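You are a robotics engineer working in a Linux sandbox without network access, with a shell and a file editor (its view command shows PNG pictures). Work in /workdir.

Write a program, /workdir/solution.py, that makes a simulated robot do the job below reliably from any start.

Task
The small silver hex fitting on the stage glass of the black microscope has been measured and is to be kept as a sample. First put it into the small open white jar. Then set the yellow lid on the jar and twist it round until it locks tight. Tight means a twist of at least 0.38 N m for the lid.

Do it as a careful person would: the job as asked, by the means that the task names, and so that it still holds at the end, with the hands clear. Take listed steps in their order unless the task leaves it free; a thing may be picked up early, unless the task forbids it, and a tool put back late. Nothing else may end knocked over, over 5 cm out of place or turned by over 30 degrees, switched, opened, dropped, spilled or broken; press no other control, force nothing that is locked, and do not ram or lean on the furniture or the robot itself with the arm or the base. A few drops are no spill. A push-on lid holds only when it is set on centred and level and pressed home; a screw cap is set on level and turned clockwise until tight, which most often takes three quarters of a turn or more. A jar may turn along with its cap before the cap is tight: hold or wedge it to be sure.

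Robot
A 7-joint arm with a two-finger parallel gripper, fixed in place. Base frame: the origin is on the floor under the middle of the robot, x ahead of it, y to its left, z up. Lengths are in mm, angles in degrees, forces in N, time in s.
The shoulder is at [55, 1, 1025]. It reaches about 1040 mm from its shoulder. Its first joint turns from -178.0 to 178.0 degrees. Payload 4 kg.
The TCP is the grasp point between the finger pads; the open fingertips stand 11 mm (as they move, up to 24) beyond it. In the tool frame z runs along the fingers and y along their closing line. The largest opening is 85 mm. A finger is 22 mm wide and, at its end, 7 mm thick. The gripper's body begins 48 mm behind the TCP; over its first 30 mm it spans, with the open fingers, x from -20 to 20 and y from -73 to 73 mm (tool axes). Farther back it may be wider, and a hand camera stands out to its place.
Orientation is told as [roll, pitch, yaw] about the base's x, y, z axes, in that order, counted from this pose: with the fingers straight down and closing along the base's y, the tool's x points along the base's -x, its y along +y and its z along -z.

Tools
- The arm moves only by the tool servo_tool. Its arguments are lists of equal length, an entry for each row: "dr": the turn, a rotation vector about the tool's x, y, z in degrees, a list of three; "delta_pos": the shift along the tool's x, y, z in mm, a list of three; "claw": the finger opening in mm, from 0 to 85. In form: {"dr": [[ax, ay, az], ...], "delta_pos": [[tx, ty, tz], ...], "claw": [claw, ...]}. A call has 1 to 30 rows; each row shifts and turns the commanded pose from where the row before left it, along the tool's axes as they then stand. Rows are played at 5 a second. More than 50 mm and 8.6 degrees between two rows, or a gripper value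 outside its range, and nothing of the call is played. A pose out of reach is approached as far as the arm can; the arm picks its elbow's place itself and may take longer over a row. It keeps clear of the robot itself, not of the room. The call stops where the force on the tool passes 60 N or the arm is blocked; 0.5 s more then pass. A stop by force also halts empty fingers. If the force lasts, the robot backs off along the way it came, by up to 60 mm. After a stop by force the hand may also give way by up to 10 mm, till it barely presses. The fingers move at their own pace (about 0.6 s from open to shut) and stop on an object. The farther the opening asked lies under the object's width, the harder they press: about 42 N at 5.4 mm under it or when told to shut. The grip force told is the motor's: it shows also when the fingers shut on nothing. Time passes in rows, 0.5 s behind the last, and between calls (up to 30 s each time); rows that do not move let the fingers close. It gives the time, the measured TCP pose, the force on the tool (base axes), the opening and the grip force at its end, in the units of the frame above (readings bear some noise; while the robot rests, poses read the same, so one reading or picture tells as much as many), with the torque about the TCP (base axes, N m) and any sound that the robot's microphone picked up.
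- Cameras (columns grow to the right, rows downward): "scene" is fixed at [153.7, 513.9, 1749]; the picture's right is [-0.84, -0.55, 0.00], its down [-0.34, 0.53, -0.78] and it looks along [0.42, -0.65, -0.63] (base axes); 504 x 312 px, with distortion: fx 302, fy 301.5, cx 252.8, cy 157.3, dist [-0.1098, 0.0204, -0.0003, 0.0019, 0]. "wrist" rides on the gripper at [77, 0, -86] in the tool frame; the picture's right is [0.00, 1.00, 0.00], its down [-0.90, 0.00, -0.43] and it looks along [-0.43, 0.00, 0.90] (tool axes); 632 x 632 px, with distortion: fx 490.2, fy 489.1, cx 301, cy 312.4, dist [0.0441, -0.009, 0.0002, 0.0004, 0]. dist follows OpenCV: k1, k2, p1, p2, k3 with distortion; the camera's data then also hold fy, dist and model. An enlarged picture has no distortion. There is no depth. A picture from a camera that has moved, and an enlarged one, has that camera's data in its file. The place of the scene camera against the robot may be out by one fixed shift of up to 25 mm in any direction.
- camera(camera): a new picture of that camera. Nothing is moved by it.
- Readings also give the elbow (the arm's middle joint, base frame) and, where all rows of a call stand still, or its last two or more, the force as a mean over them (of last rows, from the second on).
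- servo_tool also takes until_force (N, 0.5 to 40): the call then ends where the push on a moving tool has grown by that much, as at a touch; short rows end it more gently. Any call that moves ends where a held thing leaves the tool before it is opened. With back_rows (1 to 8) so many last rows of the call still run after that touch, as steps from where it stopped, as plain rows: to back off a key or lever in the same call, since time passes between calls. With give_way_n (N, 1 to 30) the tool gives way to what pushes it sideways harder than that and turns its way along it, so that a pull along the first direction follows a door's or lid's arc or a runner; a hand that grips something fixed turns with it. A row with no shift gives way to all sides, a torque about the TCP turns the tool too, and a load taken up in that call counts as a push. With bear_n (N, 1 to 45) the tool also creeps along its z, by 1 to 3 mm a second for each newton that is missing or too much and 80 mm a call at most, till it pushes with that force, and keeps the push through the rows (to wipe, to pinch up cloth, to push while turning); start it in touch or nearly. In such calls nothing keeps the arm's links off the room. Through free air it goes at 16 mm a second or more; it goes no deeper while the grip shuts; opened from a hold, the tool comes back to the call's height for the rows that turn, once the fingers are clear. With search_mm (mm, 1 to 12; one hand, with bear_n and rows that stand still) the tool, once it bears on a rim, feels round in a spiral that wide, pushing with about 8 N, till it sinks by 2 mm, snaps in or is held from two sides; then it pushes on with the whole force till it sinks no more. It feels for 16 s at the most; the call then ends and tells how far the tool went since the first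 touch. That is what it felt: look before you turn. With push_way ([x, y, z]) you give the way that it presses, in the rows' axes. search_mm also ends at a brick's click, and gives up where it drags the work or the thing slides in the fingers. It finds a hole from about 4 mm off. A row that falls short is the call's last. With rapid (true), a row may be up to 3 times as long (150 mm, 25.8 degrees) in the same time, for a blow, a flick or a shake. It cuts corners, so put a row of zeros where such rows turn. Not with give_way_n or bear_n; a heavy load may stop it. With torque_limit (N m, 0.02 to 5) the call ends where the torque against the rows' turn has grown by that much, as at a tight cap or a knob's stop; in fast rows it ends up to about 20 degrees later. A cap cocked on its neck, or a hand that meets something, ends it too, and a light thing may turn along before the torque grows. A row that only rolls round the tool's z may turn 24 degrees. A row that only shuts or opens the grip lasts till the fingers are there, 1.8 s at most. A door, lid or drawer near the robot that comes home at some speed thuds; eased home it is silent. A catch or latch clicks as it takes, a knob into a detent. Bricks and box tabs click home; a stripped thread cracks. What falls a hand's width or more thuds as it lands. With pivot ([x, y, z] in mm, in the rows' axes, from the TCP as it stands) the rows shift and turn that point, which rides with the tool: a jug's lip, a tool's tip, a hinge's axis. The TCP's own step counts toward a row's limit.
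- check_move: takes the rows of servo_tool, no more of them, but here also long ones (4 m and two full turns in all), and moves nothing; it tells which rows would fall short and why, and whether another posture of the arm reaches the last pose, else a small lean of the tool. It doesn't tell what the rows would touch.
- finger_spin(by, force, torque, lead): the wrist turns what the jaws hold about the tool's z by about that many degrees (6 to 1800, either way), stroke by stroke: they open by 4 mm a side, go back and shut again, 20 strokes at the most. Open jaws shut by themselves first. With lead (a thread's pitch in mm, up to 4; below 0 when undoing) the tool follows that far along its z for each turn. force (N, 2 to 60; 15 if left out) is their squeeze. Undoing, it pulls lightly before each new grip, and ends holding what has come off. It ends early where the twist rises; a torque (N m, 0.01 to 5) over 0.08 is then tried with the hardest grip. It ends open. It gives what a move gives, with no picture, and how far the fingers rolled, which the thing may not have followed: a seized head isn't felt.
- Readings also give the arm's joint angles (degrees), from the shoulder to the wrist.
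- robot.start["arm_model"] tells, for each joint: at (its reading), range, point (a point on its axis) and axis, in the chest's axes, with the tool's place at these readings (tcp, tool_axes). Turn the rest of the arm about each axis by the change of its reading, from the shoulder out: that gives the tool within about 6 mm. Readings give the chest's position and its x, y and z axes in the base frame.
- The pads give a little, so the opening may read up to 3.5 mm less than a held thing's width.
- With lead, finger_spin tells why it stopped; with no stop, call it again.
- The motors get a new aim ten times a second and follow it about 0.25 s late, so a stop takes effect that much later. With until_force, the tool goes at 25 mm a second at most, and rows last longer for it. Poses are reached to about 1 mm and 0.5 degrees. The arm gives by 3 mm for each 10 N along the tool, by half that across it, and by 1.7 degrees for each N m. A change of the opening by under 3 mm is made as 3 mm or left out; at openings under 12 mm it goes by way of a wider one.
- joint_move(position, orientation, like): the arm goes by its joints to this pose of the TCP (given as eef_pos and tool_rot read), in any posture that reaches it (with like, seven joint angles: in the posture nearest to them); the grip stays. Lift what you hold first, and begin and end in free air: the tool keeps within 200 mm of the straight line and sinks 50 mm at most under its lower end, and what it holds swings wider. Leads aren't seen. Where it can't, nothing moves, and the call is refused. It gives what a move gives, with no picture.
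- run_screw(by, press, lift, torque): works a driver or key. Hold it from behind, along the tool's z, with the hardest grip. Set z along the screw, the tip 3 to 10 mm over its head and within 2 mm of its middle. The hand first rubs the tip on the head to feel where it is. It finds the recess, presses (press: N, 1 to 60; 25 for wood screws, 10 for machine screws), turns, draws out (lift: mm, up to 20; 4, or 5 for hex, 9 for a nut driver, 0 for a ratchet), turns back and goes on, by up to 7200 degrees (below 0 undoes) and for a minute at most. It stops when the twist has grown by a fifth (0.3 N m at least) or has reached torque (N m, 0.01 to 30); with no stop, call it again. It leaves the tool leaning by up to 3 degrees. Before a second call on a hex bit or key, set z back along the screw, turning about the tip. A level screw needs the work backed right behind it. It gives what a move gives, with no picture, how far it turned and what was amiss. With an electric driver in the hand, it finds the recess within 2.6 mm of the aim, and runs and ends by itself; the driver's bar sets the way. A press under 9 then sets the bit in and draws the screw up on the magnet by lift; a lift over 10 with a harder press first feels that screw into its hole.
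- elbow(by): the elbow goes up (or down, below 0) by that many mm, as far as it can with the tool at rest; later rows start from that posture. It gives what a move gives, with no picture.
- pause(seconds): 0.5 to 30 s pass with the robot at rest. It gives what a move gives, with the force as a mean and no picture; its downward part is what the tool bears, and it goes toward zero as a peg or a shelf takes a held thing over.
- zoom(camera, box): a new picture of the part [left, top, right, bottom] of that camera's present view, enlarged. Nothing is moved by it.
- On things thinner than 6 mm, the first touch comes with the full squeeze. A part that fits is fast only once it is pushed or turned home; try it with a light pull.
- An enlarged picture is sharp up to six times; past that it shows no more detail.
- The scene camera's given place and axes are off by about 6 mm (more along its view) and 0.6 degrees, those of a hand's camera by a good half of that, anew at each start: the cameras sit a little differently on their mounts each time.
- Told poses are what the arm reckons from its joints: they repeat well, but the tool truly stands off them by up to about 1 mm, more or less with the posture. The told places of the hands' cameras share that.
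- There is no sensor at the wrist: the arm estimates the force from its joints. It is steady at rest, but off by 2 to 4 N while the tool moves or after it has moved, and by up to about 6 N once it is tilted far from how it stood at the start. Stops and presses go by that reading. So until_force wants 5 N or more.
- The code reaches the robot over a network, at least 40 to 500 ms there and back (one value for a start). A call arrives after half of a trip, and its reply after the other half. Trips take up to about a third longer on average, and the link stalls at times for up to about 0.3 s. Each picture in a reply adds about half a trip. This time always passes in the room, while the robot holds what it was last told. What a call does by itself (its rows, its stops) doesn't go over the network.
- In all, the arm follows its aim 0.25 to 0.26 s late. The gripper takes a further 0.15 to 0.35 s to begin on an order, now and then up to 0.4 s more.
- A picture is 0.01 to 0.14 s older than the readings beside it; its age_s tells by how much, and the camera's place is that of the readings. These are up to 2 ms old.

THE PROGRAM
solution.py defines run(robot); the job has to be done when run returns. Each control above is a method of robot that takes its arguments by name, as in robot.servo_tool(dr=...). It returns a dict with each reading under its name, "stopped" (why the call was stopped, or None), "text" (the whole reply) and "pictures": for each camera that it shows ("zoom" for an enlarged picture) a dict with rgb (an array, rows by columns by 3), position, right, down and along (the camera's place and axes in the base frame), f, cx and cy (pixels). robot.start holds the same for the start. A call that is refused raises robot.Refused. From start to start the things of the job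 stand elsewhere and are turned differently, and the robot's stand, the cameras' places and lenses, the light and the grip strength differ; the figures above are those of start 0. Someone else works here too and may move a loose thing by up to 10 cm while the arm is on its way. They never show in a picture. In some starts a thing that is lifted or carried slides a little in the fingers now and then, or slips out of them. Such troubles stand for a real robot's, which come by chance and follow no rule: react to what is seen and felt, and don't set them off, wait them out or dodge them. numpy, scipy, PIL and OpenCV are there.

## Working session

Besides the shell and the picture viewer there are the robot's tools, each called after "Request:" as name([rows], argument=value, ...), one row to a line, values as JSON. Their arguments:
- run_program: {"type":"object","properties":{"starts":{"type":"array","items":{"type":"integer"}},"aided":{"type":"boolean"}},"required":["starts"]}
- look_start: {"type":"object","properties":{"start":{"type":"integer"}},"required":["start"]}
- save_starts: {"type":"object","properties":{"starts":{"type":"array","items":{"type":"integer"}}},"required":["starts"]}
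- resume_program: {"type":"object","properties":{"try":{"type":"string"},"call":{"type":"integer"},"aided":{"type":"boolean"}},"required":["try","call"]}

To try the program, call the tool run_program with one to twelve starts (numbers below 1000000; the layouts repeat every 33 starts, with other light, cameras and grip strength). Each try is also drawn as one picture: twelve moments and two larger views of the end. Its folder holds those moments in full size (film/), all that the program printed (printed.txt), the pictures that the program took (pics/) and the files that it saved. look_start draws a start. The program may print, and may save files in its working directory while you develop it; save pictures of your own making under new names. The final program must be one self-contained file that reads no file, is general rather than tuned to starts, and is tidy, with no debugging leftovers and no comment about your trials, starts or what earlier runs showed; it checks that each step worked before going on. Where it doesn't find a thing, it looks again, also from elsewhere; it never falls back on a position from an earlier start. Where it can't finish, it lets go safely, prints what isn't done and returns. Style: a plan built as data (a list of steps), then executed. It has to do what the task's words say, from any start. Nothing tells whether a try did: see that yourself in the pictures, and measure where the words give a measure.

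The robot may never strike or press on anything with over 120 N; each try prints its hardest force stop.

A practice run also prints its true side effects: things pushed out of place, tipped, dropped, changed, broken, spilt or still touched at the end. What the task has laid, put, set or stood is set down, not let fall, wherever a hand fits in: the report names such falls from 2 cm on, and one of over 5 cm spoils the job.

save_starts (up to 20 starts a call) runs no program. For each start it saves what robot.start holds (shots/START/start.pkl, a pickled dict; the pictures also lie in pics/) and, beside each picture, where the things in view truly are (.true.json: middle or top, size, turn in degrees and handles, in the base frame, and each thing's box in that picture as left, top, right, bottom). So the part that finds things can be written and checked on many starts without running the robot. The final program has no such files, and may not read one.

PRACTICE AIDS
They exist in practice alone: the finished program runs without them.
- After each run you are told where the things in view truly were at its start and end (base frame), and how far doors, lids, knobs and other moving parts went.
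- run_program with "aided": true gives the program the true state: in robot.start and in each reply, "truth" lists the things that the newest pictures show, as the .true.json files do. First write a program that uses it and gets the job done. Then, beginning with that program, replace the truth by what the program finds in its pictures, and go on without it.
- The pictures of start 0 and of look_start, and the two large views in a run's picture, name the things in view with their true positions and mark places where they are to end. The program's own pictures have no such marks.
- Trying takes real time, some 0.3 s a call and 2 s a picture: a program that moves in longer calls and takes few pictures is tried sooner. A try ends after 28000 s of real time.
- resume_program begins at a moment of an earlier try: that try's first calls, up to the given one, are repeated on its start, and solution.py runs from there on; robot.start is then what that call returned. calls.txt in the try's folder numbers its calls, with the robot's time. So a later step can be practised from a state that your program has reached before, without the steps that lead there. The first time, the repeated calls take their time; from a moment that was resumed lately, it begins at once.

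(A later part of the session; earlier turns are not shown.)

```bash
cd /workdir; cat src/d_job.py
```

```text
def hand_at(point, heading, tilt, beyond):
    """The pose that has this point between the fingers, so far beyond the TCP."""
    R = tool(heading, tilt)
    return Pose(point - beyond * R[:, 2], R)


def drawn_back(pose, back, up=0.0):
    return shifted(pose, UP * up - toward(heading_of(pose.R)) * back)


class Rover:
    """Gets the hand about the microscope, and looks."""

    def __init__(self, robot):
        self.robot, self.arm = robot, Arm(robot)
        self.kinematics = self.arm.kinematics
        self.site, self.mount = None, np.zeros(6)

    def look(self):
        self.arm.rest()
        return View(self.robot.camera(camera="wrist")["pictures"]["wrist"], self.arm.pose, self.arm.gap, self.mount)

    def azimuth(self, point):
        return bearing(point - self.kinematics.shoulder)

    def merit(self, poses, opening, floor=-np.inf, jar=None):
        """Up to 1 where these poses are easy for the arm and leave room round the hand; below 0 where they fail."""
        ease = min(map(self.kinematics.ease, poses))
        return ease if ease < 0 else min(ease, (self.site.clearance(poses, opening, floor, jar) - 3) / 17)

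    def best(self, plans, opening, floor=-np.inf, jar=None):
        """The best of these plans, each a cost and a list of poses."""
        rated = [(self.merit(poses, opening, floor, jar), cost, poses) for cost, poses in plans]
        rated = [(merit - cost, poses) for merit, cost, poses in rated if merit > 0]
        if not rated:
            raise Setback("there is no room for the hand")
        return max(rated, key=lambda plan: plan[0])[1]

    def vantage(self, target, distance, aside=0, tilt=20):
        """A pose that aims the camera at the target, from about this side and tilt."""
        plans = []
        for turn, lean in itertools.product(range(-60, 61, 15), range(-20, 31, 10)):
            R = tool(self.azimuth(target) + aside + turn, tilt + lean)
            pose = Pose(target - R @ (CAMERA + distance * CAMERA_AIM), R)
            plans.append((0.004 * abs(turn) + 0.012 * abs(lean), [pose]))
        return self.best(plans, 85, CLUTTER_Z + 15)[0]

    def hub(self, azimuth, tilt=55):
        """A pose near the robot and high up, clear of the room wherever the microscope stands."""
        return Pose(at(self.kinematics.shoulder + toward(azimuth) * 370, 1300), tool(azimuth, tilt))

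    def aloft(self, pose):
        """The pose lifted above the stage and drawn away from the lens."""
        out = at(pose.p - self.site.origin, 0)
        return Pose(at(self.site.origin + unit(out) * max(np.linalg.norm(out), 260), max(pose.p[2], 1220)), pose.R)

    def is_clear(self, poses):
        """Whether the hand has room on this way, or as much as at its ends."""
        opening = round(self.arm.gap)
        ends = self.site.clearance([poses[0], poses[-1]], opening, CLUTTER_Z)
        return self.site.clearance(poses, opening, CLUTTER_Z) > min(25, ends - 3)

    def can_swing(self, start, end):
        """Whether turning the joints evenly takes the hand on a clear and fairly straight way."""
        path = self.kinematics.path(start, end)
        points = np.array([pose.p for pose in path])
        line = np.linspace(points[0], points[-1], 50)
        stray = np.linalg.norm(points[:, None] - line, axis=-1).min(1).max()
        return stray < 150 and points[:, 2].min() > line[:, 2].min() - 30 and self.is_clear(path)

    def go(self, goal):
        """Bring the empty hand to a pose in free air by the joints, round the microscope."""
        here = self.arm.pose
        up, over = self.aloft(here), self.aloft(goal)
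        hubs = [self.hub(self.azimuth(pose.p)) for pose in (here, goal)]
        for route in ([goal], [over, goal], [up, goal], [up, over, goal], [up, hubs[1], goal],
                      [up, hubs[0], over, goal], [up, *hubs, over, goal]):
            postures = [self.arm.joints] + [self.kinematics.posture(pose) for pose in route]
            if all(map(self.kinematics.reaches, route)) and all(map(self.can_swing, postures, postures[1:])):
                for pose in route:
                    self.arm.swing(pose)
                return
        raise Setback("there is no clear way for the arm")

    def carry(self, goal):
        """Take what the hand holds to a pose in free air on straight lines, round the microscope."""
        here = self.arm.pose
        top = max(here.p[2], goal.p[2])
        above = [Pose(at(pose.p, top), pose.R) for pose in (here, goal)]
        for route in ([goal], above + [goal], [self.aloft(here), self.aloft(goal), goal]):
            if self.is_clear(along([here] + route, 20, 8)) and self.arm.can_reach(route):
                return self.arm.move(*route)
        raise Setback("there is no clear way for the hand")

    def views(self, targets, distance, tilt):
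        """Pictures of one target after the other, and then of each from other sides."""
        for aside, target in itertools.product((-25, 35, -80), targets):
            try:
                self.go(self.vantage(target, distance, aside, tilt))
            except Setback:
                continue
            yield self.look(), target

    def search_counter(self, name, find, guess):
        """Look for a thing where it was last seen, then all over the counter."""
        spots = [self.site.point(x, y, COUNTER_Z) for x, y in COUNTER_SPOTS]
        for view, spot in self.views(spots if guess is None else [guess] + spots, 260, 15):
            found = find(view, spot, 220)
            if found is not None:
                return found
        raise Setback(f"the {name} is not to be seen")


def find_loose_lid(view, near, reach):
    return find_lid(view, near, reach, COUNTER_Z + LID_H)


def find_capped_jar(view, near, reach):
    lid = find_lid(view, near, reach, CAPPED_Z)
    return None if lid is None else at(lid, RIM_Z)


class Job(Rover):
    """The steps of the job, and what is known of the things."""

    def __init__(self, robot):
        super().__init__(robot)
        self.jar = self.jar_home = self.lid = None
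        self.capped = False
        self.held = None

    def find_microscope(self):
        self.arm.move(Pose(at(self.arm.pose.p, max(self.arm.pose.p[2], 1200)), self.arm.pose.R))
        shoulder = self.kinematics.shoulder
        for azimuth in (-15, -55, 25, 65, -95, -35, 5, 45):
            self.arm.swing(self.hub(azimuth, 65))
            first = find_glass(self.look(), shoulder)
            if not first:
                continue
            dip = np.degrees(np.arctan2(1410 - GLASS_Z, apart(first.origin, shoulder) - 330))
            self.arm.swing(self.hub(self.azimuth(first.origin), np.clip(108 - dip, 50, 75)))
            second = find_glass(self.look(), shoulder)
            if second and apart(first.origin, second.origin) < 60:
                self.site = second
                return
        raise Setback("the microscope is not to be seen")

    def survey_counter(self):
        """Calibrate the wrist camera on the counter's grain, and find the jar and the lid."""
        centre, views = self.site.point(*COUNTER_SPOTS[0], COUNTER_Z), []
        for distance, aside, tilt in ((390, 0, 50), (300, -60, 35), (260, 0, 0), (300, 60, 15), (300, -110, 10)):
            try:
                self.go(self.vantage(centre, distance, aside, tilt))
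                views.append(self.look())
            except Setback:
                continue
        mount = mount_error(views, centre)
        if mount is None:
            raise Setback("the views of the counter do not agree")
        self.mount = mount

        def first_seen(find):
            return next((found for found in (find(view, centre, 280) for view in views[::-1]) if found is not None), None)

        self.lid, self.jar = first_seen(find_loose_lid), first_seen(find_jar)
        if self.lid is None:
            self.lid = self.search_counter("lid", find_loose_lid, None)
        if self.jar is None:
            self.jar = self.search_counter("jar", find_jar, None)

    # Holding things

    def take(self, thing, narrowest, widest, name):
        """Shut the fingers on a thing with this pose; they push it to the middle between them."""
        self.arm.grip(0)
        if not narrowest < self.arm.gap < widest:
            raise Setback(f"the fingers did not shut on the {name}")
        across = self.arm.pose.R[:, 1]
        self.hold(shifted(thing, across * (across @ (self.arm.pose.p - thing.p))))

    def hold(self, thing):
        self.held = (self.arm.pose, thing)

    @property
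    def thing(self):
        """The pose of what the hand holds."""
        return moved_with(self.arm.pose, *self.held)

    def release(self, opening):
        self.arm.unload()
        self.arm.grip(opening)
        self.held = None

    # The jar

    def spot_jar(self, view):
        """Update the jar's place from a view; tells whether it stands about where it was thought to."""
        find = find_capped_jar if self.capped else find_jar
        found = find(view, self.jar, 20)
        if found is None:
            found = find(view, self.jar, 130)
        if found is None:
            self.jar = self.search_counter("jar", find, self.jar)
            return False
        shift, self.jar = apart(found, self.jar), found
        return shift < 12

    def side_holds(self, place, heading):
        """Plans to bring the jar to this place from above or take it there, by its top, about this heading."""
        for skew in range(15, 136, 10):
            pose = hand_at(at(place, SIDE_GRIP_Z), self.site.yaw - 90 + skew, SIDE_TILT, 14)
            cost = 0.004 * abs(wrap(heading_of(pose.R) - heading))
            yield cost, [drawn_back(pose, 60, 60), drawn_back(pose, 60), shifted(pose, UP * LIFT), pose]

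    def take_jar(self):
        heading = self.site.yaw - 90 + SIDE_SKEW
        for _ in range(4):
            above, behind, _, grasp = self.best(self.side_holds(self.jar, heading), 66)
            self.arm.claw = 66
            if np.linalg.norm(self.arm.pose.p - behind.p) > 70:
                self.go(above)
                if not self.spot_jar(self.look()):
                    continue
            self.arm.move(behind, until_force=10)
            if self.spot_jar(self.look()):
                break
            self.arm.move(shifted(self.arm.pose, UP * 60))
        else:
            raise Setback("the jar does not stay in its place")
        if self.jar_home is None:
            self.jar_home = self.jar
        self.arm.settle(hand_at(at(self.jar, SIDE_GRIP_Z), heading_of(grasp.R), SIDE_TILT, 14), until_force=10)
        self.take(Pose(at(self.jar, SIDE_GRIP_Z), np.eye(3)), 38, 50, "jar")

    def bring_jar(self, pose):
        """Carry the jar low over the counter until it hangs just above this pose's place."""
        self.arm.move(shifted(self.arm.pose, UP * LIFT), shifted(pose, UP * LIFT), shifted(pose, UP * 4), step=20)

    def set_jar_down(self):
        if not self.arm.feel(-UP * 14):
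            raise Setback("the jar did not come to stand")
        self.jar = at(self.thing.p, RIM_Z)
        self.release(62)

    def move_jar(self, place):
        self.take_jar()
        self.bring_jar(self.best(self.side_holds(place, heading_of(self.arm.pose.R)), 66)[-1])
        self.set_jar_down()
        self.arm.move(drawn_back(self.arm.pose, 60), drawn_back(self.arm.pose, 60, 60))
        if not self.spot_jar(self.look()):
            raise Setback("the jar does not stand where it was set")

    def room_to_turn(self, place):
        """The merit of turning the hand round and round above a jar at this place."""
        poses = [Pose(at(place, z), tool(self.azimuth(place) + turn)) for turn in range(0, 360, 30) for z in (982, 1030)]
        return min(self.merit(poses[:2], 62), (self.site.clearance(poses, 62) - 3) / 17)

    def make_room(self):
        """Stand the jar where the hand can turn above it, if it cannot where it stands."""
        if self.room_to_turn(self.jar) > 0.3:
            return
        places = [self.site.point(x, y, RIM_Z) for x in range(-215, -60, 25) for y in range(260, 420, 25)]

        def worth(place):
            way = np.linspace(self.jar, place, 12)
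            free = min(apart(point, self.lid) for point in way)
            return min(self.room_to_turn(place), (free - 55) / 60) - 0.001 * apart(place, self.jar)

        self.move_jar(max(places, key=worth))

    # The fitting

    def find_fitting(self):
        glass = at(self.site.origin, GLASS_Z)
        self.arm.claw = 85
        for view, _ in self.views([glass], 280, 65):
            site = find_glass(view, self.kinematics.shoulder)
            if site and apart(site.origin, glass) < 30 and abs(wrap(site.yaw - self.site.yaw)) < 10:
                self.site = site
            for reach in (95, 200):
                fitting = find_standing_fitting(view, glass, reach)
                if fitting:
                    return fitting
        raise Setback("the fitting is not to be seen")

    def drop_plans(self, start, tilt):
        """Plans to go from this pose to the jar's mouth with the fitting."""
        for turn in range(-60, 91, 15):
            mouth = hand_at(self.jar + UP * (GRIP_ON_STUB - SINK), heading_of(start.R) + turn, tilt, 15)
            sight = drawn_back(mouth, 90, 30)
            over = Pose(at(sight.p, start.p[2]), sight.R)
            cost = 0.002 * abs(turn) + 0.01 * max(0, COUNTER_EDGE + 20 - self.site.local(sight.p)[0])
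            yield cost, along([start, over, sight], 70, 20) + [over, sight, mouth]

    def take_fitting(self):
        fitting = self.find_fitting()
        self.arm.claw = 45
        for _ in range(4):
            stub, plans = fitting.p + UP * GRIP_ON_STUB, []
            for aside, tilt in itertools.product(range(-90, 61, 10), range(50, 76, 5)):
                grasp = hand_at(stub, self.azimuth(stub) + aside, tilt, 15)
                poses = [drawn_back(grasp, 130, 30), drawn_back(grasp, 50, 5), shifted(grasp, UP * 12), grasp]
                plans.append((0.002 * abs(aside + 50) + 0.5 * (aside > 0) + 0.01 * abs(tilt - 62), poses))
            standby, behind, _, grasp = self.best(plans, 45)
            self.go(standby)
            self.arm.move(behind)
            seen = find_standing_fitting(self.look(), fitting.p, 12)
            if seen:
                break
            self.arm.move(standby)
            fitting = self.find_fitting()
        else:
            raise Setback("the fitting does not stay in its place")
        self.arm.settle(shifted(grasp, seen.p - fitting.p), until_force=8)
        self.take(seen, 17, 24, "fitting")
        self.hold(find_standing_fitting(self.look(), seen.p, 4) or seen)
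        self.arm.move(shifted(self.arm.pose, UP * 12))
        self.see_fitting(self.look())

    def see_fitting(self, view):
        fitting = find_held_fitting(view, self.thing) if self.arm.gap > 15 else None
        if fitting is None:
            raise Setback("the fitting is not between the fingers")
        self.hold(fitting)

    def bottle_fitting(self):
        self.take_fitting()
        tilt = np.degrees(np.arccos(-self.arm.pose.R[2, 2]))
        self.arm.move(drawn_back(self.arm.pose, 70, 12))
        for _ in range(4):
            over, sight, _ = self.best(self.drop_plans(self.arm.pose, tilt), 22)[-3:]
            self.arm.move(over, sight)
            view = self.look()
            self.see_fitting(view)
            if not self.spot_jar(view):
                continue
            self.arm.move(standing(self.arm.pose, self.thing, self.jar + UP * 12))
            view = self.look()
            self.see_fitting(view)
            self.arm.settle(standing(self.arm.pose, self.thing, self.jar + UP * 4))
            if jar_shows(view, self.jar) and self.arm.feel(-UP * 34) and self.thing.p[2] < RIM_Z - SINK:
                break
            self.arm.move(Pose(at(self.arm.pose.p, sight.p[2]), self.arm.pose.R))
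        else:
            raise Setback("the fitting does not go into the jar's mouth")
        self.arm.play([self.arm.pose] * 5, bear_n=8, push_way=(self.arm.pose.R.T @ -UP).tolist())
        self.arm.grip(32)
        self.held = None
        self.look()
        self.arm.move(shifted(self.arm.pose, UP * 70), step=10)
        self.arm.claw = 62
        self.go(self.vantage(at(self.jar, COUNTER_Z), 230, 0, 0))
        self.spot_jar(self.look())

    # The lid

    def upright_plans(self, place, z, heading):
        """Plans to come down on a place with the fingers straight down, having seen it from just beside."""
        for turn in range(-150, 151, 15):
            pose = Pose(at(place, z), tool(self.azimuth(place) + turn))
            cost = 0.002 * abs(wrap(heading_of(pose.R) - heading))
            yield cost, [Pose(at(drawn_back(pose, 45).p, 1030), pose.R), pose]

    def take_lid(self):
        self.arm.claw = 62
        for _ in range(4):
            plans = self.upright_plans(self.lid, LID_GRIP_Z, self.azimuth(self.lid))
            sight, grasp = self.best(plans, 62, jar=self.jar)
            self.go(sight)
            seen = find_loose_lid(self.look(), self.lid, 130)
            if seen is not None and apart(seen, self.lid) < 12:
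                break
            self.lid = self.search_counter("lid", find_loose_lid, self.lid) if seen is None else seen
        else:
            raise Setback("the lid does not stay in its place")
        self.lid = seen
        self.arm.move(Pose(at(seen, 975), grasp.R))
        self.arm.settle(Pose(at(seen, LID_GRIP_Z), grasp.R), until_force=8)
        self.take(Pose(seen, np.eye(3)), 43, 50, "lid")
        self.arm.move(Pose(at(seen, 1030), grasp.R))

    def see_lid(self, view):
        lid = find_held_lid(view, self.thing) if self.arm.gap > 40 else None
        if lid is None:
            raise Setback("the lid is not between the fingers")
        self.hold(lid)

    def set_lid_on(self):
        self.take_lid()
        for _ in range(4):
            self.carry(self.best(self.upright_plans(self.jar, 985, heading_of(self.arm.pose.R)), 48)[0])
            view = self.look()
            self.see_lid(view)
            if not self.spot_jar(view):
                continue
            self.arm.move(standing(self.arm.pose, self.thing, self.jar + UP * (LID_H / 2 + 12)))
            self.see_lid(self.look())
            self.arm.settle(standing(self.arm.pose, self.thing, self.jar + UP * (LID_H / 2 + 3)))
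            touched = self.arm.feel(-UP * 20)
            if touched and self.thing.p[2] > RIM_Z + 2:
                self.arm.play([self.arm.pose] * 3, bear_n=10, search_mm=3)
            if touched and self.thing.p[2] < RIM_Z + 2:
                self.capped = True
                return
            self.arm.move(shifted(self.arm.pose, UP * 30))
        raise Setback("the lid does not go over the jar's neck")

    def roll(self, degrees, **options):
        """Turn the tool clockwise about its own axis."""
        start, rows = self.arm.pose, int(abs(degrees) / 15) + 1
        return self.arm.play([Pose(start.p, start.R @ turned(UP * degrees * k / rows)) for k in range(1, rows + 1)],
                             **options)

    def run_lid_down(self):
        total = 0
        while True:
            stroke = min(self.arm.joints[6] + 160, THREAD - total)
            self.roll(stroke, bear_n=THREAD_PUSH)
            total += stroke
            self.jar = at(self.arm.pose.p, RIM_Z)
            self.release(62)
            if total >= THREAD:
                break
            self.roll(-min(160 - self.arm.joints[6], THREAD - total + 5))
            self.arm.settle(Pose(at(self.jar, CAP_GRIP_Z), tool(heading_of(self.arm.pose.R))))
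            self.take(Pose(self.jar, np.eye(3)), 43, 50, "lid")
        self.arm.move(shifted(self.arm.pose, UP * 70))

    def edge_axes(self):
        """At the place on the lid's edge where the fingers bear: the level ways outward and clockwise."""
        heading = self.site.yaw + 90 - EDGE_SIDE
        return toward(heading), toward(heading - 90)

    def edge_plans(self, jar):
        """Plans to lay the side of the shut fingers on the lid's edge, halfway between its top and its wall."""
        out, ahead = self.edge_axes()
        normal, slope = unit(out + UP), unit(out - UP)
        for slant in range(5, 41, 5):
            z = turned(normal * slant * np.sign(np.cross(ahead, slope) @ normal)) @ ahead
            R = np.column_stack([normal, np.cross(z, normal), z])
            touch = Pose(at(jar, CAPPED_Z) + out * LID_R - R @ (-11, 0, 13) - ahead * 4, R)
            yield 0.01 * abs(slant - 15), [shifted(touch, normal * 60), shifted(touch, ahead * 12), touch]

    def wedge_plans(self):
        """Plans to stand the jar against the side of the microscope's base: beside it and touching it."""
        for x, skew in itertools.product(range(-100, 1, 10), (SIDE_SKEW - 10, SIDE_SKEW)):
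            places = [self.site.point(x, BASE_SIDE + JAR_R + off, SIDE_GRIP_Z) for off in (20, 0)]
            poses = [hand_at(place, self.site.yaw - 90 + skew, SIDE_TILT, 14) for place in places]
            edge = max(self.merit(edge_poses, 0) for _, edge_poses in self.edge_plans(places[1]))
            yield 0.003 * abs(x + 80) + 0.005 * abs(skew - SIDE_SKEW) - edge, poses

    def wedge_jar(self):
        self.take_jar()
        self.bring_jar(self.best(self.wedge_plans(), 0)[0])
        if not self.arm.feel(-self.site.axes[:, 1] * 34):
            raise Setback("the jar does not meet the base")
        self.set_jar_down()
        self.arm.move(drawn_back(self.arm.pose, 60), drawn_back(self.arm.pose, 60, 40))
        self.spot_jar(self.look())

    def twist(self):
        """Press the jar by its lid's edge into the corner between the counter and the base, and push that edge
        round; tells the twist that it took."""
        arm, (out, ahead) = self.arm, self.edge_axes()
        off, _, touch = self.best(self.edge_plans(self.jar), 0)
        arm.claw = 0
        self.go(off)
        arm.settle(shifted(touch, touch.R[:, 0] * 8), until_force=8)
        arm.rest()
        tare, pushes = arm.force, []
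        if not arm.feel(-touch.R[:, 0] * 16):
            raise Setback("the fingers did not meet the lid's edge")
        start = arm.pose.p
        for share in (0.3, 0.55, 0.8) + (1,) * 12:
            force = arm.force - tare
            pushes.append(-force @ ahead)
            load = share * np.sqrt((EDGE_FORCE ** 2 - min(pushes[-1] + 3, 30) ** 2) / 2)
            step = (out * (force @ out - load) + UP * (force[2] - load)) * 0.4 + ahead * 3
            if (arm.pose.p - start) @ ahead > 14 or arm.play(between(arm.pose, shifted(arm.pose, step), 3, 7)):
                break
            self.probe(force @ out, force[2], pushes[-1], (arm.pose.p - start) @ ahead)
        arm.unload()
        arm.move(shifted(arm.pose, touch.R[:, 0] * 10))
        arm.rest()
        self.probe(*((arm.force - tare) @ np.column_stack([out, UP, -ahead])), 0)
        arm.move(shifted(arm.pose, touch.R[:, 0] * 50))
        return max(pushes) * LID_R / 1000

    def probe(self, *values):
        pass

    def tighten_lid(self):
        for _ in range(2):
            print("twist", self.twist())
            self.arm.claw = 66
            self.go(self.best(self.side_holds(self.jar, self.site.yaw - 90 + SIDE_SKEW), 66)[0])
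            self.spot_jar(self.look())

    def put_jar_back(self):
        x, y, _ = self.site.local(self.jar_home)
        self.move_jar(self.site.point(max(x, COUNTER_EDGE + 42), max(y, BASE_SIDE + JAR_R + 14), RIM_Z))

    def let_go(self):
        """Set down what the hand holds, open it and lift it clear."""
        self.arm.unload()
        if self.held and self.arm.gap > 15:
            self.arm.feel(-UP * 300)
        self.release(min(85, self.arm.gap + 16))
        self.arm.play(between(self.arm.pose, drawn_back(self.arm.pose, 30, 30), 10, 7), until_force=15)


Step = namedtuple("Step", "name action")

PLAN = [
    Step("find the microscope", Job.find_microscope),
    Step("find the jar and the lid", Job.survey_counter),
    Step("make room round the jar", Job.make_room),
    Step("put the fitting into the jar", Job.bottle_fitting),
    Step("set the lid on the jar", Job.set_lid_on),
    Step("run the lid down its thread", Job.run_lid_down),
    Step("wedge the jar", Job.wedge_jar),
    Step("twist the lid tight", Job.tighten_lid),
    Step("put the jar back", Job.put_jar_back),
]


def run(robot):
    job = Job(robot)
    for done, step in enumerate(PLAN):
        for _ in range(ATTEMPTS):
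            try:
                step.action(job)
                break
            except (Setback, robot.Refused) as setback:
                print(f"{step.name}: {setback}")
                job.let_go()
        else:
            print("Not done: " + "; ".join(left.name for left in PLAN[done:]))
            return
    print("The fitting is in the jar and the lid is tight.")
```

```bash
cd /workdir; cat src/c_view.py
```

```text
class View:
    """A picture and its camera. For the wrist camera, mount is its error in the tool frame: shift and turn."""

    def __init__(self, picture, hand=None, gap=None, mount=np.zeros(6)):
        self.picture, self.hand, self.gap = picture, hand, gap
        self.focal = np.array([picture["f"], picture.get("fy", picture["f"])])
        self.middle = np.array([picture["cx"], picture["cy"]])
        self.lens = np.array(picture.get("dist", np.zeros(5)), float)
        self.remount(mount)
        rgb = picture["rgb"].astype(np.float32)
        self.light = np.log(rgb.mean(2) + 10)
        yellow = np.log((rgb[..., 1] + 10) / (rgb[..., 2] + 10))
        self.yellow = yellow - np.median(yellow)
        self.hidden = np.zeros(self.light.shape, np.float32)
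        if hand is not None:
            for part in finger_parts(gap):
                outline = cv2.convexHull(self.project(hand.p + part @ hand.R.T).clip(-3000, 3000).astype(np.int32))
                cv2.fillConvexPoly(self.hidden, outline, np.nan)

    def remount(self, mount):
        self.position = np.array(self.picture["position"], float)
        self.axes = np.column_stack([self.picture[name] for name in ("right", "down", "along")])
        if self.hand is not None:
            self.position = self.position + self.hand.R @ mount[:3]
            self.axes = turned(self.hand.R @ mount[3:]) @ self.axes

    def project(self, points):
        ray = (points - self.position) @ self.axes
        x, y = np.moveaxis(np.clip(ray[..., :2] / np.maximum(ray[..., 2:], 1e-3), -9, 9), -1, 0)
        k1, k2, p1, p2, _ = self.lens
        r2 = np.minimum(x * x + y * y, 1.6)
        gain = 1 + k1 * r2 + k2 * r2 * r2
        bent = np.stack([x * gain + 2 * p1 * x * y + p2 * (r2 + 2 * x * x),
                         y * gain + 2 * p2 * x * y + p1 * (r2 + 2 * y * y)], -1)
        return self.middle + self.focal * bent

    def on_level(self, pixels, z):
        """Where the rays of these pixels meet the level z."""
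        flat = ((np.asarray(pixels, float) - self.middle) / self.focal).reshape(-1, 1, 2)
        flat = cv2.undistortPoints(flat, np.eye(3), self.lens)[:, 0]
        rays = np.column_stack([flat, np.ones(len(flat))]) @ self.axes.T
        return self.position + rays * (z - self.position[2]) / rays[:, 2:]

    def sample(self, image, points):
        """The image's values at these points of the room; NaN where they are out of sight."""
        u, v = np.moveaxis(self.project(points), -1, 0)
        return map_coordinates(image + self.hidden, [v, u], order=1, cval=np.nan)


def average(values, least=0.5):
    """The mean along the last axis of what is in sight; NaN where too little of it is."""
    seen = np.isfinite(values)
    mean = np.where(seen, values, 0).sum(-1) / np.maximum(seen.sum(-1), 1)
    return np.where(seen.mean(-1) >= least, mean, np.nan)


def grid(centre, spans, steps):
    axes = [c + np.arange(-span, span + step / 2, step) for c, span, step in zip(centre, spans, steps)]
    return np.stack(np.meshgrid(*axes, indexing="ij"), -1)


def search(score, centre, spans, steps, refinements=0):
    """The best place on a grid, then on ever finer ones round it, and its score."""
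    steps = np.array(steps, float)
    for _ in range(refinements + 1):
        places = grid(centre, spans, steps).reshape(-1, len(steps))
        scores = np.concatenate([score(places[k:k + 4000]) for k in range(0, len(places), 4000)])
        scores = np.nan_to_num(scores, nan=-9.0)
        centre, spans, steps = places[scores.argmax()], steps, steps / 3
    return centre, float(scores.max())


def placed(shape, places):
    """Copies of a shape's points at places (x, y) or (x, y, yaw)."""
    yaw = np.radians(places[:, 2:3]) if places.shape[1] > 2 else np.zeros((len(places), 1))
    c, s, (x, y, z) = np.cos(yaw), np.sin(yaw), shape.T
    return np.stack([places[:, :1] + c * x - s * y, places[:, 1:2] + s * x + c * y, z + 0 * c], -1)


def square(half, z, count):
    along = np.linspace(-0.85, 0.85, count) * GLASS_HALF
    return np.array([p for a in along for side in (-half, half) for p in ((a, side, z), (side, a, z))])


def find_glass(view, shoulder):
    """The microscope's frame, from the light square of glass on the black stage; or None."""
    pane = at_level(grid((0, 0), (55, 55), (27.5, 27.5)), GLASS_Z)
    wings = at_level(grid((0, 0), (100, 195), (20, 15)), GLASS_Z)
    wings = wings[abs(wings[:, 1]) > 125]

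    def light(shape, places):
        return view.sample(view.light, placed(shape, places))

    def contrast(places):
        glass, black = light(pane, places), light(square(97, GLASS_Z, 6), places)
        spread = sum(average(abs(part - average(part)[:, None])) for part in (glass, black))
        return average(glass, 0.7) - average(black, 0.7) - 1.5 * spread

    def edges(width):
        inside, outside = square(GLASS_HALF - width, GLASS_Z, 12), square(GLASS_HALF + width, GLASS_Z, 12)
        return lambda places: average(np.clip(light(inside, places) - light(outside, places), -0.6, 0.6), 0.8)

    place, score = search(contrast, (*shoulder[:2], 0), (1000, 1000, 30), (20, 20, 30))
    place, _ = search(edges(8), place, (28, 28, 45), (4, 4, 3))
    place, sharpness = search(edges(2.5), place, (8, 8, 4), (1.6, 1.6, 1), 2)
    view.debug = (score, sharpness)
    if score < 0.25 or sharpness < 0.33:
        return None
    ahead = bearing(at(place, 0) - shoulder)
    ways = np.array([(*place[:2], ahead + wrap(place[2] + turn - ahead, 180)) for turn in (0, 90)])
    tone = np.nanmedian(light(square(97, GLASS_Z, 6), ways))
    unlike_stage = np.nan_to_num(average(np.minimum(abs(light(wings, ways) - tone), 0.7), 0.2), nan=0.3)
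    view.debug += tuple(unlike_stage)
    way = ways[np.argmin(unlike_stage + 0.004 * abs(ways[:, 2] - ahead))]
    return Site(way[:2], way[2])


def find_jar(view, near, reach):
    """The middle of the open jar's rim, from the white rim, the dark mouth and the orange band; or None."""
    facing = bearing(view.position - near)
    front = circle(1.0, 24)[np.cos(np.radians(np.arange(24) * 15 - facing)) > 0.2]

    def ring(image, radius, places, count=24):
        return view.sample(image, placed(circle(radius, count) + UP * RIM_Z, places))

    def looks(places):
        mouth = average(ring(view.light, 19.5, places)) - average(ring(view.light, 11, places, 8))
        band = average(view.sample(view.yellow, placed(front * 22.5 + UP * (RIM_Z - 14), places)))
        band = band - average(ring(view.yellow, 16, places, 8))
        return np.minimum(mouth, 2.5 * band)

    def rim(places):
        top = ring(view.light, 19.5, places, 60)
        return average(np.clip(2 * top - ring(view.light, 17.3, places, 60) - ring(view.light, 21.7, places, 60),
                               -0.8, 0.8), 0.3)

    place, score = search(looks, near[:2], (reach, reach), (2.5, 2.5))
    place, sharpness = search(rim, place, (5, 5), (0.8, 0.8), 2)
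    view.debug = (score, sharpness)
    return at(place, RIM_Z) if score > 0.4 and sharpness > 0.25 else None


def lid_outline(view, middles, axis, width):
    """How sharply yellow ends at the outline of a lid with this axis, for each of these middles."""
    across = unit(np.cross(axis, view.axes[:, 0]))
    out = circle(1.0, 48) @ np.array([across, np.cross(axis, across), axis])
    facing = out @ (view.position - middles.mean(0)) > LID_R
    edge = middles[:, None] + np.where(facing, -LID_H / 2, LID_H / 2)[:, None] * axis
    inside, outside = (view.sample(view.yellow, edge + out * (LID_R + d)) for d in (-width, width))
    return average(np.clip(inside - outside, -0.7, 0.7), 0.35)


def find_lid(view, near, reach, top):
    """The middle of the lid, lying level with its top at this height; or None."""
    def disc(places):
        inside = view.sample(view.yellow, placed(np.vstack([circle(17, 8), circle(7, 3)]) + UP * top, places))
        return average(np.minimum(inside, 0.8), 0.7)

    def outline(width):
        return lambda places: lid_outline(view, at_level(places, top - LID_H / 2), UP, width)

    place, yellow = search(disc, near[:2], (reach, reach), (5, 5))
    place, _ = search(outline(4), place, (20, 20), (2, 2))
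    place, sharpness = search(outline(1.2), place, (4, 4), (0.8, 0.8), 2)
    view.debug = (yellow, sharpness)
    return at(place, top - LID_H / 2) if yellow > 0.5 and sharpness > 0.2 else None


def fitting_edges(axes, sight):
    """Points on the edges of a fitting with these axes that are seen from this direction, and the ways across
    the edges; the points are counted from the middle of its foot."""
    sight = axes.T @ unit(sight)
    corners, side = circle(HEX_R, 6), unit(np.cross(UP, sight) + 1e-6) * STUB_R
    lines = [(corners[k - 1] + z * UP, corners[k] + z * UP) for k in range(6) for z in (0, HEX_H)]
    lines += [(corner, corner + HEX_H * UP) for corner in corners]
    lines += [(s * side + z * UP, s * side + (z + 9) * UP) for s in (-1, 1) for z in (HEX_H, HEX_H + 9)]
    points = [a + (b - a) * t for a, b in lines for t in (0.2, 0.4, 0.6, 0.8)]
    along = [b - a for a, b in lines for _ in range(4)]
    for radius, z, count in ((STUB_R - 0.3, FITTING_H, 24), (BORE_R, FITTING_H, 12), (STUB_R, HEX_H, 20),
                             (BORE_R, 0, 12)):
        points += list(circle(radius, count) + z * UP)
        along += list(np.cross(UP, circle(1, count)))
    points, across = np.array(points), np.cross(along, sight)
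    ray = points[:, None] + np.arange(1, 36)[:, None] * sight
    flats = (ray @ (circle(1, 12)[1::2]).T).max(-1)
    radius, z = np.hypot(ray[..., 0], ray[..., 1]), ray[..., 2]
    solid = (z > 0.2) & ((flats < 12.7) & (z < HEX_H - 0.2) | (radius < STUB_R - 0.5) & (z < FITTING_H - 0.2))
    seen = ~solid.any(1)
    across = across / np.maximum(np.linalg.norm(across, axis=1, keepdims=True), 1e-6)
    return points[seen] @ axes.T, across[seen] @ axes.T


def fitting_outline(view, feet, axes, width):
    """How sharp the picture is along the edges of a fitting with these axes, for each of these feet."""
    points, across = fitting_edges(axes, view.position - feet.mean(0))
    one, other = (view.sample(view.light, feet[:, None] + points + d * across) for d in (-width, width))
    return average(np.minimum(abs(one - other), 0.4), 0.4)


def fit_fitting(view, axes, foot, plane, reach, step, width, spins, refinements=0):
    """The best score and pose of a fitting, shifted from this foot in a plane and spun about its own axis."""
    fits = []
    for spin in spins:
        spun = axes @ turned(UP * spin)
        shift, score = search(lambda shifts: fitting_outline(view, foot + shifts @ plane, spun, width),
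                              (0, 0), (reach, reach), (step, step), refinements)
        fits.append((score, Pose(foot + shift @ plane, spun)))
    return max(fits, key=lambda fit: fit[0])


def find_standing_fitting(view, near, reach):
    """The pose of the fitting's foot, standing on the level of near; or None."""
    level = np.eye(3)[:2]
    _, pose = fit_fitting(view, np.eye(3), near, level, reach, 2.0, 1.6, (0, 30))
    score, pose = fit_fitting(view, np.eye(3), pose.p, level, 4, 0.8, 0.8, range(0, 60, 10), 1)
    view.debug = (score,)
    return pose if score > 0.15 else None


def find_held_fitting(view, expected):
    """The pose of the fitting between the fingers, where it may have slid or swung from the expected one."""
    hand, grip = view.hand, expected.p + expected.R[:, 2] * GRIP_ON_STUB
    plane, fits = hand.R[:, [0, 2]].T, []
    for swing in range(-30, 31, 5):
        axes = turned(hand.R[:, 1] * swing) @ expected.R
        for reach in (2, 10):
            score, pose = fit_fitting(view, axes, grip - axes[:, 2] * GRIP_ON_STUB, plane, reach, 1.0, 0.9, (0,))
            fits.append((score - 0.002 * abs(swing) - 0.003 * np.linalg.norm(pose.p - expected.p), pose))
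    pose = max(fits, key=lambda fit: fit[0])[1]
    score, pose = fit_fitting(view, pose.R, pose.p, plane, 1.5, 0.5, 0.6, (-10, -5, 0, 5, 10))
    view.debug = (score,)
    return pose if score > 0.12 else None


def find_held_lid(view, expected):
    """The pose of the lid's middle between the fingers, where it may have slid or swung; or None."""
    plane, fits = view.hand.R[:, [0, 2]].T, []
    for swing in range(-24, 25, 2):
        axes = turned(view.hand.R[:, 1] * swing) @ expected.R

        def outline(width):
            return lambda shifts: lid_outline(view, expected.p + shifts @ plane, axes[:, 2], width)

        shift, _ = search(outline(1.5), (0, 0), (12, 12), (1, 1))
        shift, score = search(outline(0.6), shift, (2, 2), (0.4, 0.4))
        fits.append((score - 0.01 * abs(swing) - 0.01 * np.linalg.norm(shift),
                     Pose(expected.p + shift @ plane, axes)))
    score, pose = max(fits, key=lambda fit: fit[0])
    view.debug = (score,)
    return pose if score > 0.2 else None


def jar_shows(view, rim):
    """Whether the jar's orange band shows where it would be with its rim there."""
    front = np.array([toward(bearing(view.position - rim) + a) for a in range(-40, 41, 5)])
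    band = max(average(view.sample(view.yellow, rim + front * 22.5 - UP * drop), 0.2) for drop in range(10, 19))
    view.debug = (band,)
    return band > 0.3


def mount_error(views, centre):
    """The wrist camera's error on its mount, from how the counter's grain shifts between the views; or None."""
    spots = grid(centre[:2], (200, 200), (1, 1))
    ground = at_level(spots, COUNTER_Z).reshape(*spots.shape[:2], 3)
    maps = [view.sample(view.light - cv2.GaussianBlur(view.light, (0, 0), 12), ground) for view in views]
    pairs = []
    for (i, first), (j, second) in itertools.combinations(enumerate(maps), 2):
        ours, theirs = [], []
        for r, c in itertools.product(range(32, 370, 24), repeat=2):
            patch, field = first[r - 16:r + 17, c - 16:c + 17], second[r - 30:r + 31, c - 30:c + 31]
            if np.isnan(patch).any() or np.isnan(field).any():
                continue
            match = cv2.matchTemplate(field, patch, cv2.TM_CCOEFF_NORMED)
            a, b = np.unravel_index(match.argmax(), match.shape)
            if match[a, b] > 0.7 and 0 < a < 28 and 0 < b < 28:
                shift = [(lo - hi) / (2 * (lo + hi - 2 * peak)) for lo, peak, hi in
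                         (match[a - 1:a + 2, b], match[a, b - 1:b + 2])]
                ours.append(ground[r, c])
                theirs.append(ground[r, c] + (a - 14 + shift[0], b - 14 + shift[1], 0))
        if len(ours) >= 8:
            pairs.append((views[i], views[i].project(np.array(ours)), views[j], views[j].project(np.array(theirs))))

    def misfit(mount):
        for view in views:
            view.remount(mount)
        gaps = [(a.on_level(u, COUNTER_Z) - b.on_level(v, COUNTER_Z))[:, :2].ravel() for a, u, b, v in pairs]
        return np.concatenate(gaps + [mount * (0.1, 0.1, 0.1, 1, 1, 1)])

    if len(pairs) < 3:
        return None
    fit = least_squares(misfit, np.zeros(6), loss="cauchy", f_scale=0.7, x_scale=(1, 1, 1, 0.2, 0.2, 0.2))
    views[0].debug = (len(pairs), len(fit.fun), np.median(abs(fit.fun)))
    return fit.x if np.median(abs(misfit(fit.x))) < 0.7 else None
```

```bash
cd /workdir; cat dev/harness.py dev/x5.py dev/res.py dev/mk.sh dev/g.sh dev/l.sh; echo ------; cat dev/x3.py; cat dev/lp.py; cat dev/lp2.py
```

```text
import pickle, sys, time, traceback
_run = run
ATTEMPTS = 3
def run(robot):
    sys.stdout = open('log.txt', 'w', buffering=1)
    np.set_printoptions(precision=1, suppress=True, linewidth=220)
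    pics, T, G = [], {}, globals()
    short = {'hex fitting': 'fit', 'yellow-lidded specimen jar': 'jar', 'lid': 'lid'}
    def who(n=3):
        return '<'.join(f.name for f in traceback.extract_stack()[::-1] if f.name not in ('who', 'call', 'look', 'play', '<genexpr>', 'wrapped', 'run', '<module>', '_run_code', '_run_module_as_main'))[:70]
    def note(r):
        for t in r.get('truth') or []: T[t['name']] = t
    def truth(r):
        out = []
        d = {short[t['name']]: t for t in r.get('truth') or [] if t['name'] in short}
        for n, t in d.items(): out.append(f"{n}{[int(v) for v in t['centre']]}y{t.get('yaw'):.0f}t{t.get('tilt')}")
        if 'jar' in d and 'lid' in d and d['lid']['centre'][2] > 950: out.append(f"REL {wrap(d['lid']['yaw'] - d['jar']['yaw']):.0f}")
        return ' '.join(out)
    note(robot.start); print('start', truth(robot.start))
    class Spy:
        start, Refused, n = robot.start, robot.Refused, 0
        def __getattr__(s, name):
            def call(**kw):
                Spy.n += 1
                try: r = getattr(robot, name)(**kw)
                except robot.Refused as e:
                    print(Spy.n, name, 'REFUSED', str(e)[:150], who()); raise
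                if name == 'check_move':
                    if 'would fall short' in r: print(Spy.n, 'check_move SHORT', r['text'][:200].replace('\n', ' '), who())
                elif name == 'zoom': pass
                elif name == 'camera':
                    note(r); print(Spy.n, f'PIC {len(pics)}', who(), '|', truth(r))
                    pics.append(dict(tag=who(), pic=r['pictures'][kw['camera']], pose=tuple(job[0].arm.pose), truth=r.get('truth'), gap=job[0].arm.gap, mount=job[0].mount if job else None, finds=[]))
                else:
                    R = Rotation.from_euler('xyz', r['tool_rot'], degrees=True).as_matrix() @ TOOL_AT_ZERO
                    extra = [l for l in r['text'].split('\n') if l.split(':')[0] not in ('t', 'eef_pos', 'tool_rot', 'wrist_force', 'mean force', 'ft_torque', 'finger_gap', 'finger_force', 'joint angles', 'elbow', 'chest position', 'chest axes', "joints allow a turn about the tool's z of")]
                    print(Spy.n, f"t{r['t']:.0f}", name[:5], '<'.join(who().split('<')[:3]), np.array(r['eef_pos']), f"h{heading_of(R):.1f} t{np.degrees(np.arccos(np.clip(-R[2,2],-1,1))):.1f} r{np.degrees(R[2,1]):.1f}", 'F', np.array(r['wrist_force']), 'Tz', r['ft_torque'][2], 'g', r['finger_gap'], r['finger_force'], 'q', np.round(r['joint angles']).astype(int), ' '.join(extra)[:130])
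                return r
            return call
    def spy(name):
        f = G[name]
        def wrapped(view, *a):
            t = time.process_time(); r = f(view, *a); v = view[0] if isinstance(view, list) else view
            s = r if not isinstance(r, (Pose, Site)) else (r.origin, round(r.yaw, 1)) if isinstance(r, Site) else (r.p, 'axis', np.degrees(r.R[:2, 2]))
            print('   ', name, s, [round(float(x), 2) for x in getattr(v, 'debug', ())], f'{time.process_time() - t:.1f}s')
            if pics: pics[-1]['finds'].append((name, tuple(r) if isinstance(r, Pose) else (r.origin, r.yaw) if isinstance(r, Site) else r, [tuple(x) if isinstance(x, Pose) else x for x in a]))
            return r
        G[name] = wrapped
    for name in [n for n in G if n.startswith('find_') and n not in ('find_loose_lid', 'find_capped_jar')] + ['mount_error', 'jar_shows']: spy(name)
    job = []; init = Job.__init__
    def keep(self, r): init(self, r); job.append(self)
    Job.__init__ = keep
    def probe(self, *v):
        if 'truth' in robot.start:
            Spy.n += 1; print('# probe', np.array(v), truth(robot.camera(camera='wrist')))
        else: print('# probe', np.array(v))
    Job.probe = probe
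    def plain(v):
        if isinstance(v, Pose): return ('Pose', v.p, v.R)
        if isinstance(v, Site): return ('Site', v.origin, v.yaw)
        if isinstance(v, tuple): return ('tuple',) + tuple(map(plain, v))
        return v
    def fancy(v):
        if isinstance(v, tuple): return Pose(*v[1:]) if v[0] == 'Pose' else Site(*v[1:]) if v[0] == 'Site' else tuple(map(fancy, v[1:]))
        return v
    states = {}
    def marked(step):
        def action(j):
            print('STEP', step.name, 'call', Spy.n)
            states[Spy.n] = dict(step=step.name, job={k: plain(v) for k, v in j.__dict__.items() if k not in ('robot', 'arm', 'kinematics')}, claw=j.arm.claw,
                start={**{k: Spy.start[k] for k in ('arm_model', 'chest position')}, **{k: v for k, v in j.arm.reading.items() if k not in ('pictures', 'truth')}})
            pickle.dump(states, open('states.pkl', 'wb'))
            step.action(j)
        return step._replace(action=action)
    PLAN[:] = map(marked, PLAN)
    if 'STATE' in G:
        import base64
        st = pickle.loads(base64.b64decode(STATE)); Spy.start = st['start']; Spy.n = st['n']
        del PLAN[:[p.name for p in PLAN].index(st['step'])]
        def keep(self, r):
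            init(self, r); job.append(self); self.arm.claw = st['claw']
            for k, v in st['job'].items(): setattr(self, k, fancy(v))
        Job.__init__ = keep
    try: _run(Spy())
    except Exception: traceback.print_exc(file=sys.stdout)
    finally: pickle.dump((pics, T), open('pics.pkl', 'wb'))

ALPHA, SLOPE, PHI, DOWN, WALL, ALONG = 60, 30, 58, 45, 28, 10
def experiment(j):
    arm, axes, site = j.arm, j.site.axes, j.site
    arm.claw = 0
    out, ahead = toward(site.yaw + 90 - ALPHA), toward(site.yaw - ALPHA)
    s, c = np.sin(np.radians(SLOPE)), np.cos(np.radians(SLOPE))
    n, slope = out * s + UP * c, out * c - UP * s
    z = ahead * np.cos(np.radians(PHI)) - n * np.sin(np.radians(PHI))
    R = np.column_stack([-slope, np.cross(z, -slope), z]); c = np.array([0, -4.3 * np.sign(R[:, 1] @ n), 23.6])
    x, y, _ = site.local(j.jar); jar = site.point(x, y - 2, CAPPED_Z)
    spot = jar + LID_R * out
    touch = Pose(spot - R @ c, R); off = shifted(touch, n * 20 - z * 30)
    print('# merit', j.merit([touch, off], 0), j.kinematics.ease(touch), 'z', z @ axes, 'jar', jar, site.local(jar), 'yaw', site.yaw)
    j.go(off); arm.grip(0)
    arm.settle(shifted(touch, n * 6), until_force=8); arm.rest()
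    rec = []
    for k in range(4):
        arm.move(shifted(touch, n * (7 - 2 * (k % 2)))); rec.append(np.r_[arm.force, arm.torque])
    tare, ttare = np.split(np.mean(rec, 0), 2)
    def rows(shift, count, down, **kw):
        opts = dict(bear_n=down, push_way=(arm.pose.R.T @ -UP).tolist()) if down else {}
        arm.reading = j.robot.servo_tool(dr=[[0, 0, 0]] * count, delta_pos=[(arm.pose.R.T @ axes @ shift / count).tolist()] * count, claw=[0] * count, **opts, **kw)
        P = arm.pose.p + arm.pose.R @ c; F = arm.force - tare
        M = (arm.torque - ttare) * 1000; Q = arm.pose.p + np.cross(F, M) / (F @ F); Q = Q + F * (CAPPED_Z - Q[2]) / F[2]
        print('# F', F @ axes, 'P', (P - jar) @ axes, 'Q', ((Q - jar) @ axes)[:2], 'tq', round(np.cross(P - jar, F)[2] / 1000, 2), 'wr', round((M[2] + np.cross(arm.pose.p - jar, F)[2]) / 1000, 2), shift[:2]); j.probe()
        if arm.reading['stopped']: raise Setback(arm.reading['stopped'])
        return F @ axes
    arm.feel(-n * 14); print('# touch', (arm.pose.p + arm.pose.R @ c - spot) @ n)
    F = rows(np.array([-2, -6, -6.]), 3, 0)
    total = np.array([-2, -6, 0.])
    try:
        for share in (0.5, 0.75, 0.9, 1, 1, 1.05):
            step = np.array([(F[0] - ALONG * share) * 0.8, (F[1] - WALL * share) * 0.9, 0]); total += step
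            F = rows(step, 3, min(DOWN * share + 3, 45))
        rows(-total * 0.8, 3, 8)
    except Setback as e: print('#', e)
    arm.unload(); arm.move(shifted(arm.pose, n * 15)); j.probe()
    arm.claw = 66
PLAN[:] = PLAN[:[p.name for p in PLAN].index("twist the lid tight")] + [Step("twist the lid tight", experiment)]
ATTEMPTS = 1
# res.py run call : build solution.py that resumes at the plan step that began after that call
import sys,pickle,glob,base64,subprocess
r=glob.glob(f'/workdir/runs/*{sys.argv[1]}')[-1]; S=pickle.load(open(r+'/states.pkl','rb'))
if len(sys.argv)<3: print({k:v['step'] for k,v in S.items()}); sys.exit()
st=S[int(sys.argv[2])]; st['n']=int(sys.argv[2])
open('/workdir/dev/state.py','w').write(f"\nSTATE = {base64.b64encode(pickle.dumps(st))!r}\n")
subprocess.run(['sh','/workdir/dev/mk.sh','dev/harness.py','dev/state.py']+sys.argv[3:])
cd /workdir; cat src/*.py "$@" > solution.py; python -m pyflakes solution.py 2>/dev/null; python -c "import ast;ast.parse(open('solution.py').read())"
grep -E "^#|Error|error:|^[a-z ]*: " $(ls -d /workdir/runs/*start$1 | tail -1)/log.txt | sed -E 's/fit\[[^]]*\]\S+ //; s/ +/ /g; s/\[ /[/g; s/lid\[[^]]*\]\S+//' | awk '/^# probe \[\]/{sub(/# probe \[\]/,""); printf " |%s", $0; next} {printf "\n%s", $0} END{print ""}' | cut -c1-${2:-200}
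# l.sh run [pattern]: compact log
f=$(ls -d /workdir/runs/*$1 | tail -1)/log.txt
grep -v " rest<" $f | sed -E 's/ q \[[^]]*\]//; s/stops so far: [0-9]+, the hardest at [0-9]+ N//; s/stopped in row [0-9]+: the force on the tool changed.*/TOUCH/; s/array//g; s/np.float64//; s/ +/ /g; s/\[ /[/g; s/(servo|joint) //; s/ \| / /' | grep -E "${2:-.}" | cut -c1-${3:-175}
------

def experiment(j):
    arm, axes, site = j.arm, j.site.axes, j.site
    j.take_jar()
    j.bring_jar(hand_at(site.point(-20, BASE_SIDE + JAR_R + 22, SIDE_GRIP_Z), site.yaw - 90 + 25, SIDE_TILT, 14))
    arm.rest(); level, tare = arm.pose.R, arm.force
    def rows(shift, n, **kw):
        arm.reading = j.robot.servo_tool(dr=[[0, 0, 0]] * n, delta_pos=[(arm.pose.R.T @ axes @ shift / n).tolist()] * n, claw=[0] * n, **kw)
        j.probe(*((arm.force - tare) @ axes), *site.local(j.thing.p))
    arm.feel(-UP * 12)
    rows((0, 0, -14), 4); rows((-20, 0, 0), 5); rows((20, 0, 0), 5); rows((0, 0, 12), 4)
    arm.feel(-axes[:, 1] * 36); arm.feel(-UP * 12)
    rows((0, -22, -6), 4)
    rows((-25, 0, 0), 5); rows((-15, 0, 0), 3); rows((0, 0, -10), 3); rows((-15, 0, 0), 3); rows((-15, 0, 0), 3)
    arm.unload()
    arm.move(shifted(arm.pose, axes @ (0, 22, 4)))
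    j.set_jar_down()
PLAN[:] = [Step("wedge the jar", experiment)]
import numpy as np
from scipy.optimize import linprog
# wall at +x, z up, lid turned clockwise (about -z). forces on the jar
def solve(psi,G,Fmax,mu=.25,mp=.55,aw=33,theta=0):
    cols=[];tags=[]
    W=lambda p,f: np.r_[f,np.cross(p,f)]
    z=np.array([0,0,1.])
    t=np.radians(theta); up=np.array([np.sin(t),0,np.cos(t)]); nw=np.array([-np.cos(t),0,np.sin(t)])
    if theta==0:
        for a in np.radians(np.arange(0,360,15)):
            e=np.array([np.cos(a),np.sin(a),0]); cols.append(W(24*e,z+mu*np.cross(z,e))); tags.append('f')
        cols.append(W([28,0,aw],np.array([-1,mu,0]))); tags.append('w')
    else:
        cols.append(W([-25,0,0],up+[0,-mu,0])); tags.append('f')
        cols.append(W([27,0,2],nw+[0,mu,0])); tags.append('w')
    c=np.array([-np.sin(np.radians(psi)),np.cos(np.radians(psi)),0]); s=np.cross(c,z)
    for sg in (1,-1):
        for h in (48,61):
            for a in np.radians(np.arange(0,360,15)):
                cols.append(W(sg*23.5*c+h*z,-sg*c+mp*(np.cos(a)*s+np.sin(a)*z))); tags.append('p')
    A=np.array(cols).T; tags=np.array(tags); pad=(tags=='p')*1.
    T=A[5]*(1-pad)
    dirs=np.random.RandomState(0).randn(1500,3); dirs/=np.linalg.norm(dirs,axis=1)[:,None]
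    r=linprog(-T,A_ub=dirs@(A[:3]*pad),b_ub=np.full(len(dirs),Fmax),A_eq=np.vstack([A,pad]),b_eq=np.r_[np.zeros(6),2*G])
    x=r.x; return round(T@x/1000,3),(A[:3]*pad@x).round(0)
for G in (34,42,50):
    for F in (45,55):
        print(G,F,'tilt45',solve(0,G,F,theta=45))
        for psi in (-60,-45,-30,-15,0,15,30,45,60): print('    psi',psi,solve(psi,G,F))
import numpy as np
from scipy.optimize import linprog
# wall at -y; single hand contact on the lid's top edge at alpha from +y toward +x; given radial and vertical load, most tangential force
def solve(alpha,Nh,Fz,rf=24,hw=(20,38),mu=.25):
    W=lambda p,f: np.r_[f,np.cross(p,f)]; z=np.array([0,0,1.]); cols=[]
    for a in np.radians(np.arange(0,360,15)):
        e=np.array([np.cos(a),np.sin(a),0])
        for b in np.radians(np.arange(0,360,15)): cols.append(W(rf*e,z+mu*np.array([np.cos(b),np.sin(b),0])))
    for h in hw:
        for b in np.radians(np.arange(0,360,15)): cols.append(W([0,-28,h],np.array([mu*np.cos(b),1,mu*np.sin(b)])))
    a=np.radians(alpha); n=np.array([np.sin(a),np.cos(a),0]); t=np.array([np.cos(a),-np.sin(a),0]); p=23.5*n+62*z
    A=np.column_stack(cols+[W(p,t)]); out=[]
    for s in (-1,1):
        r=linprog(np.r_[np.zeros(len(cols)),s],A_eq=A,b_eq=-W(p,-Nh*n-Fz*z),bounds=[(0,None)]*len(cols)+[(None,None)])
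        out.append(r.x[-1] if r.status==0 else np.nan)
    return out
if __name__=='__main__':
  for rf,hw in ((24,(20,38)),(19,(20,38)),(24,(20,30))):
    print(rf,hw)
    for beta in (30,38,45,52,60):
        row=[]
        for alpha in (30,35,40,45,50,55,60,65):
            Nh,Fz=np.cos(np.radians(beta)),np.sin(np.radians(beta)); T,lo=solve(alpha,Nh,Fz,rf,hw); k=55/np.hypot(1,T)
            row.append(f"{alpha}:{lo*k*.0235:.2f}-{T*k*.0235:.2f}")
        print('  beta',beta,' '.join(row))
```

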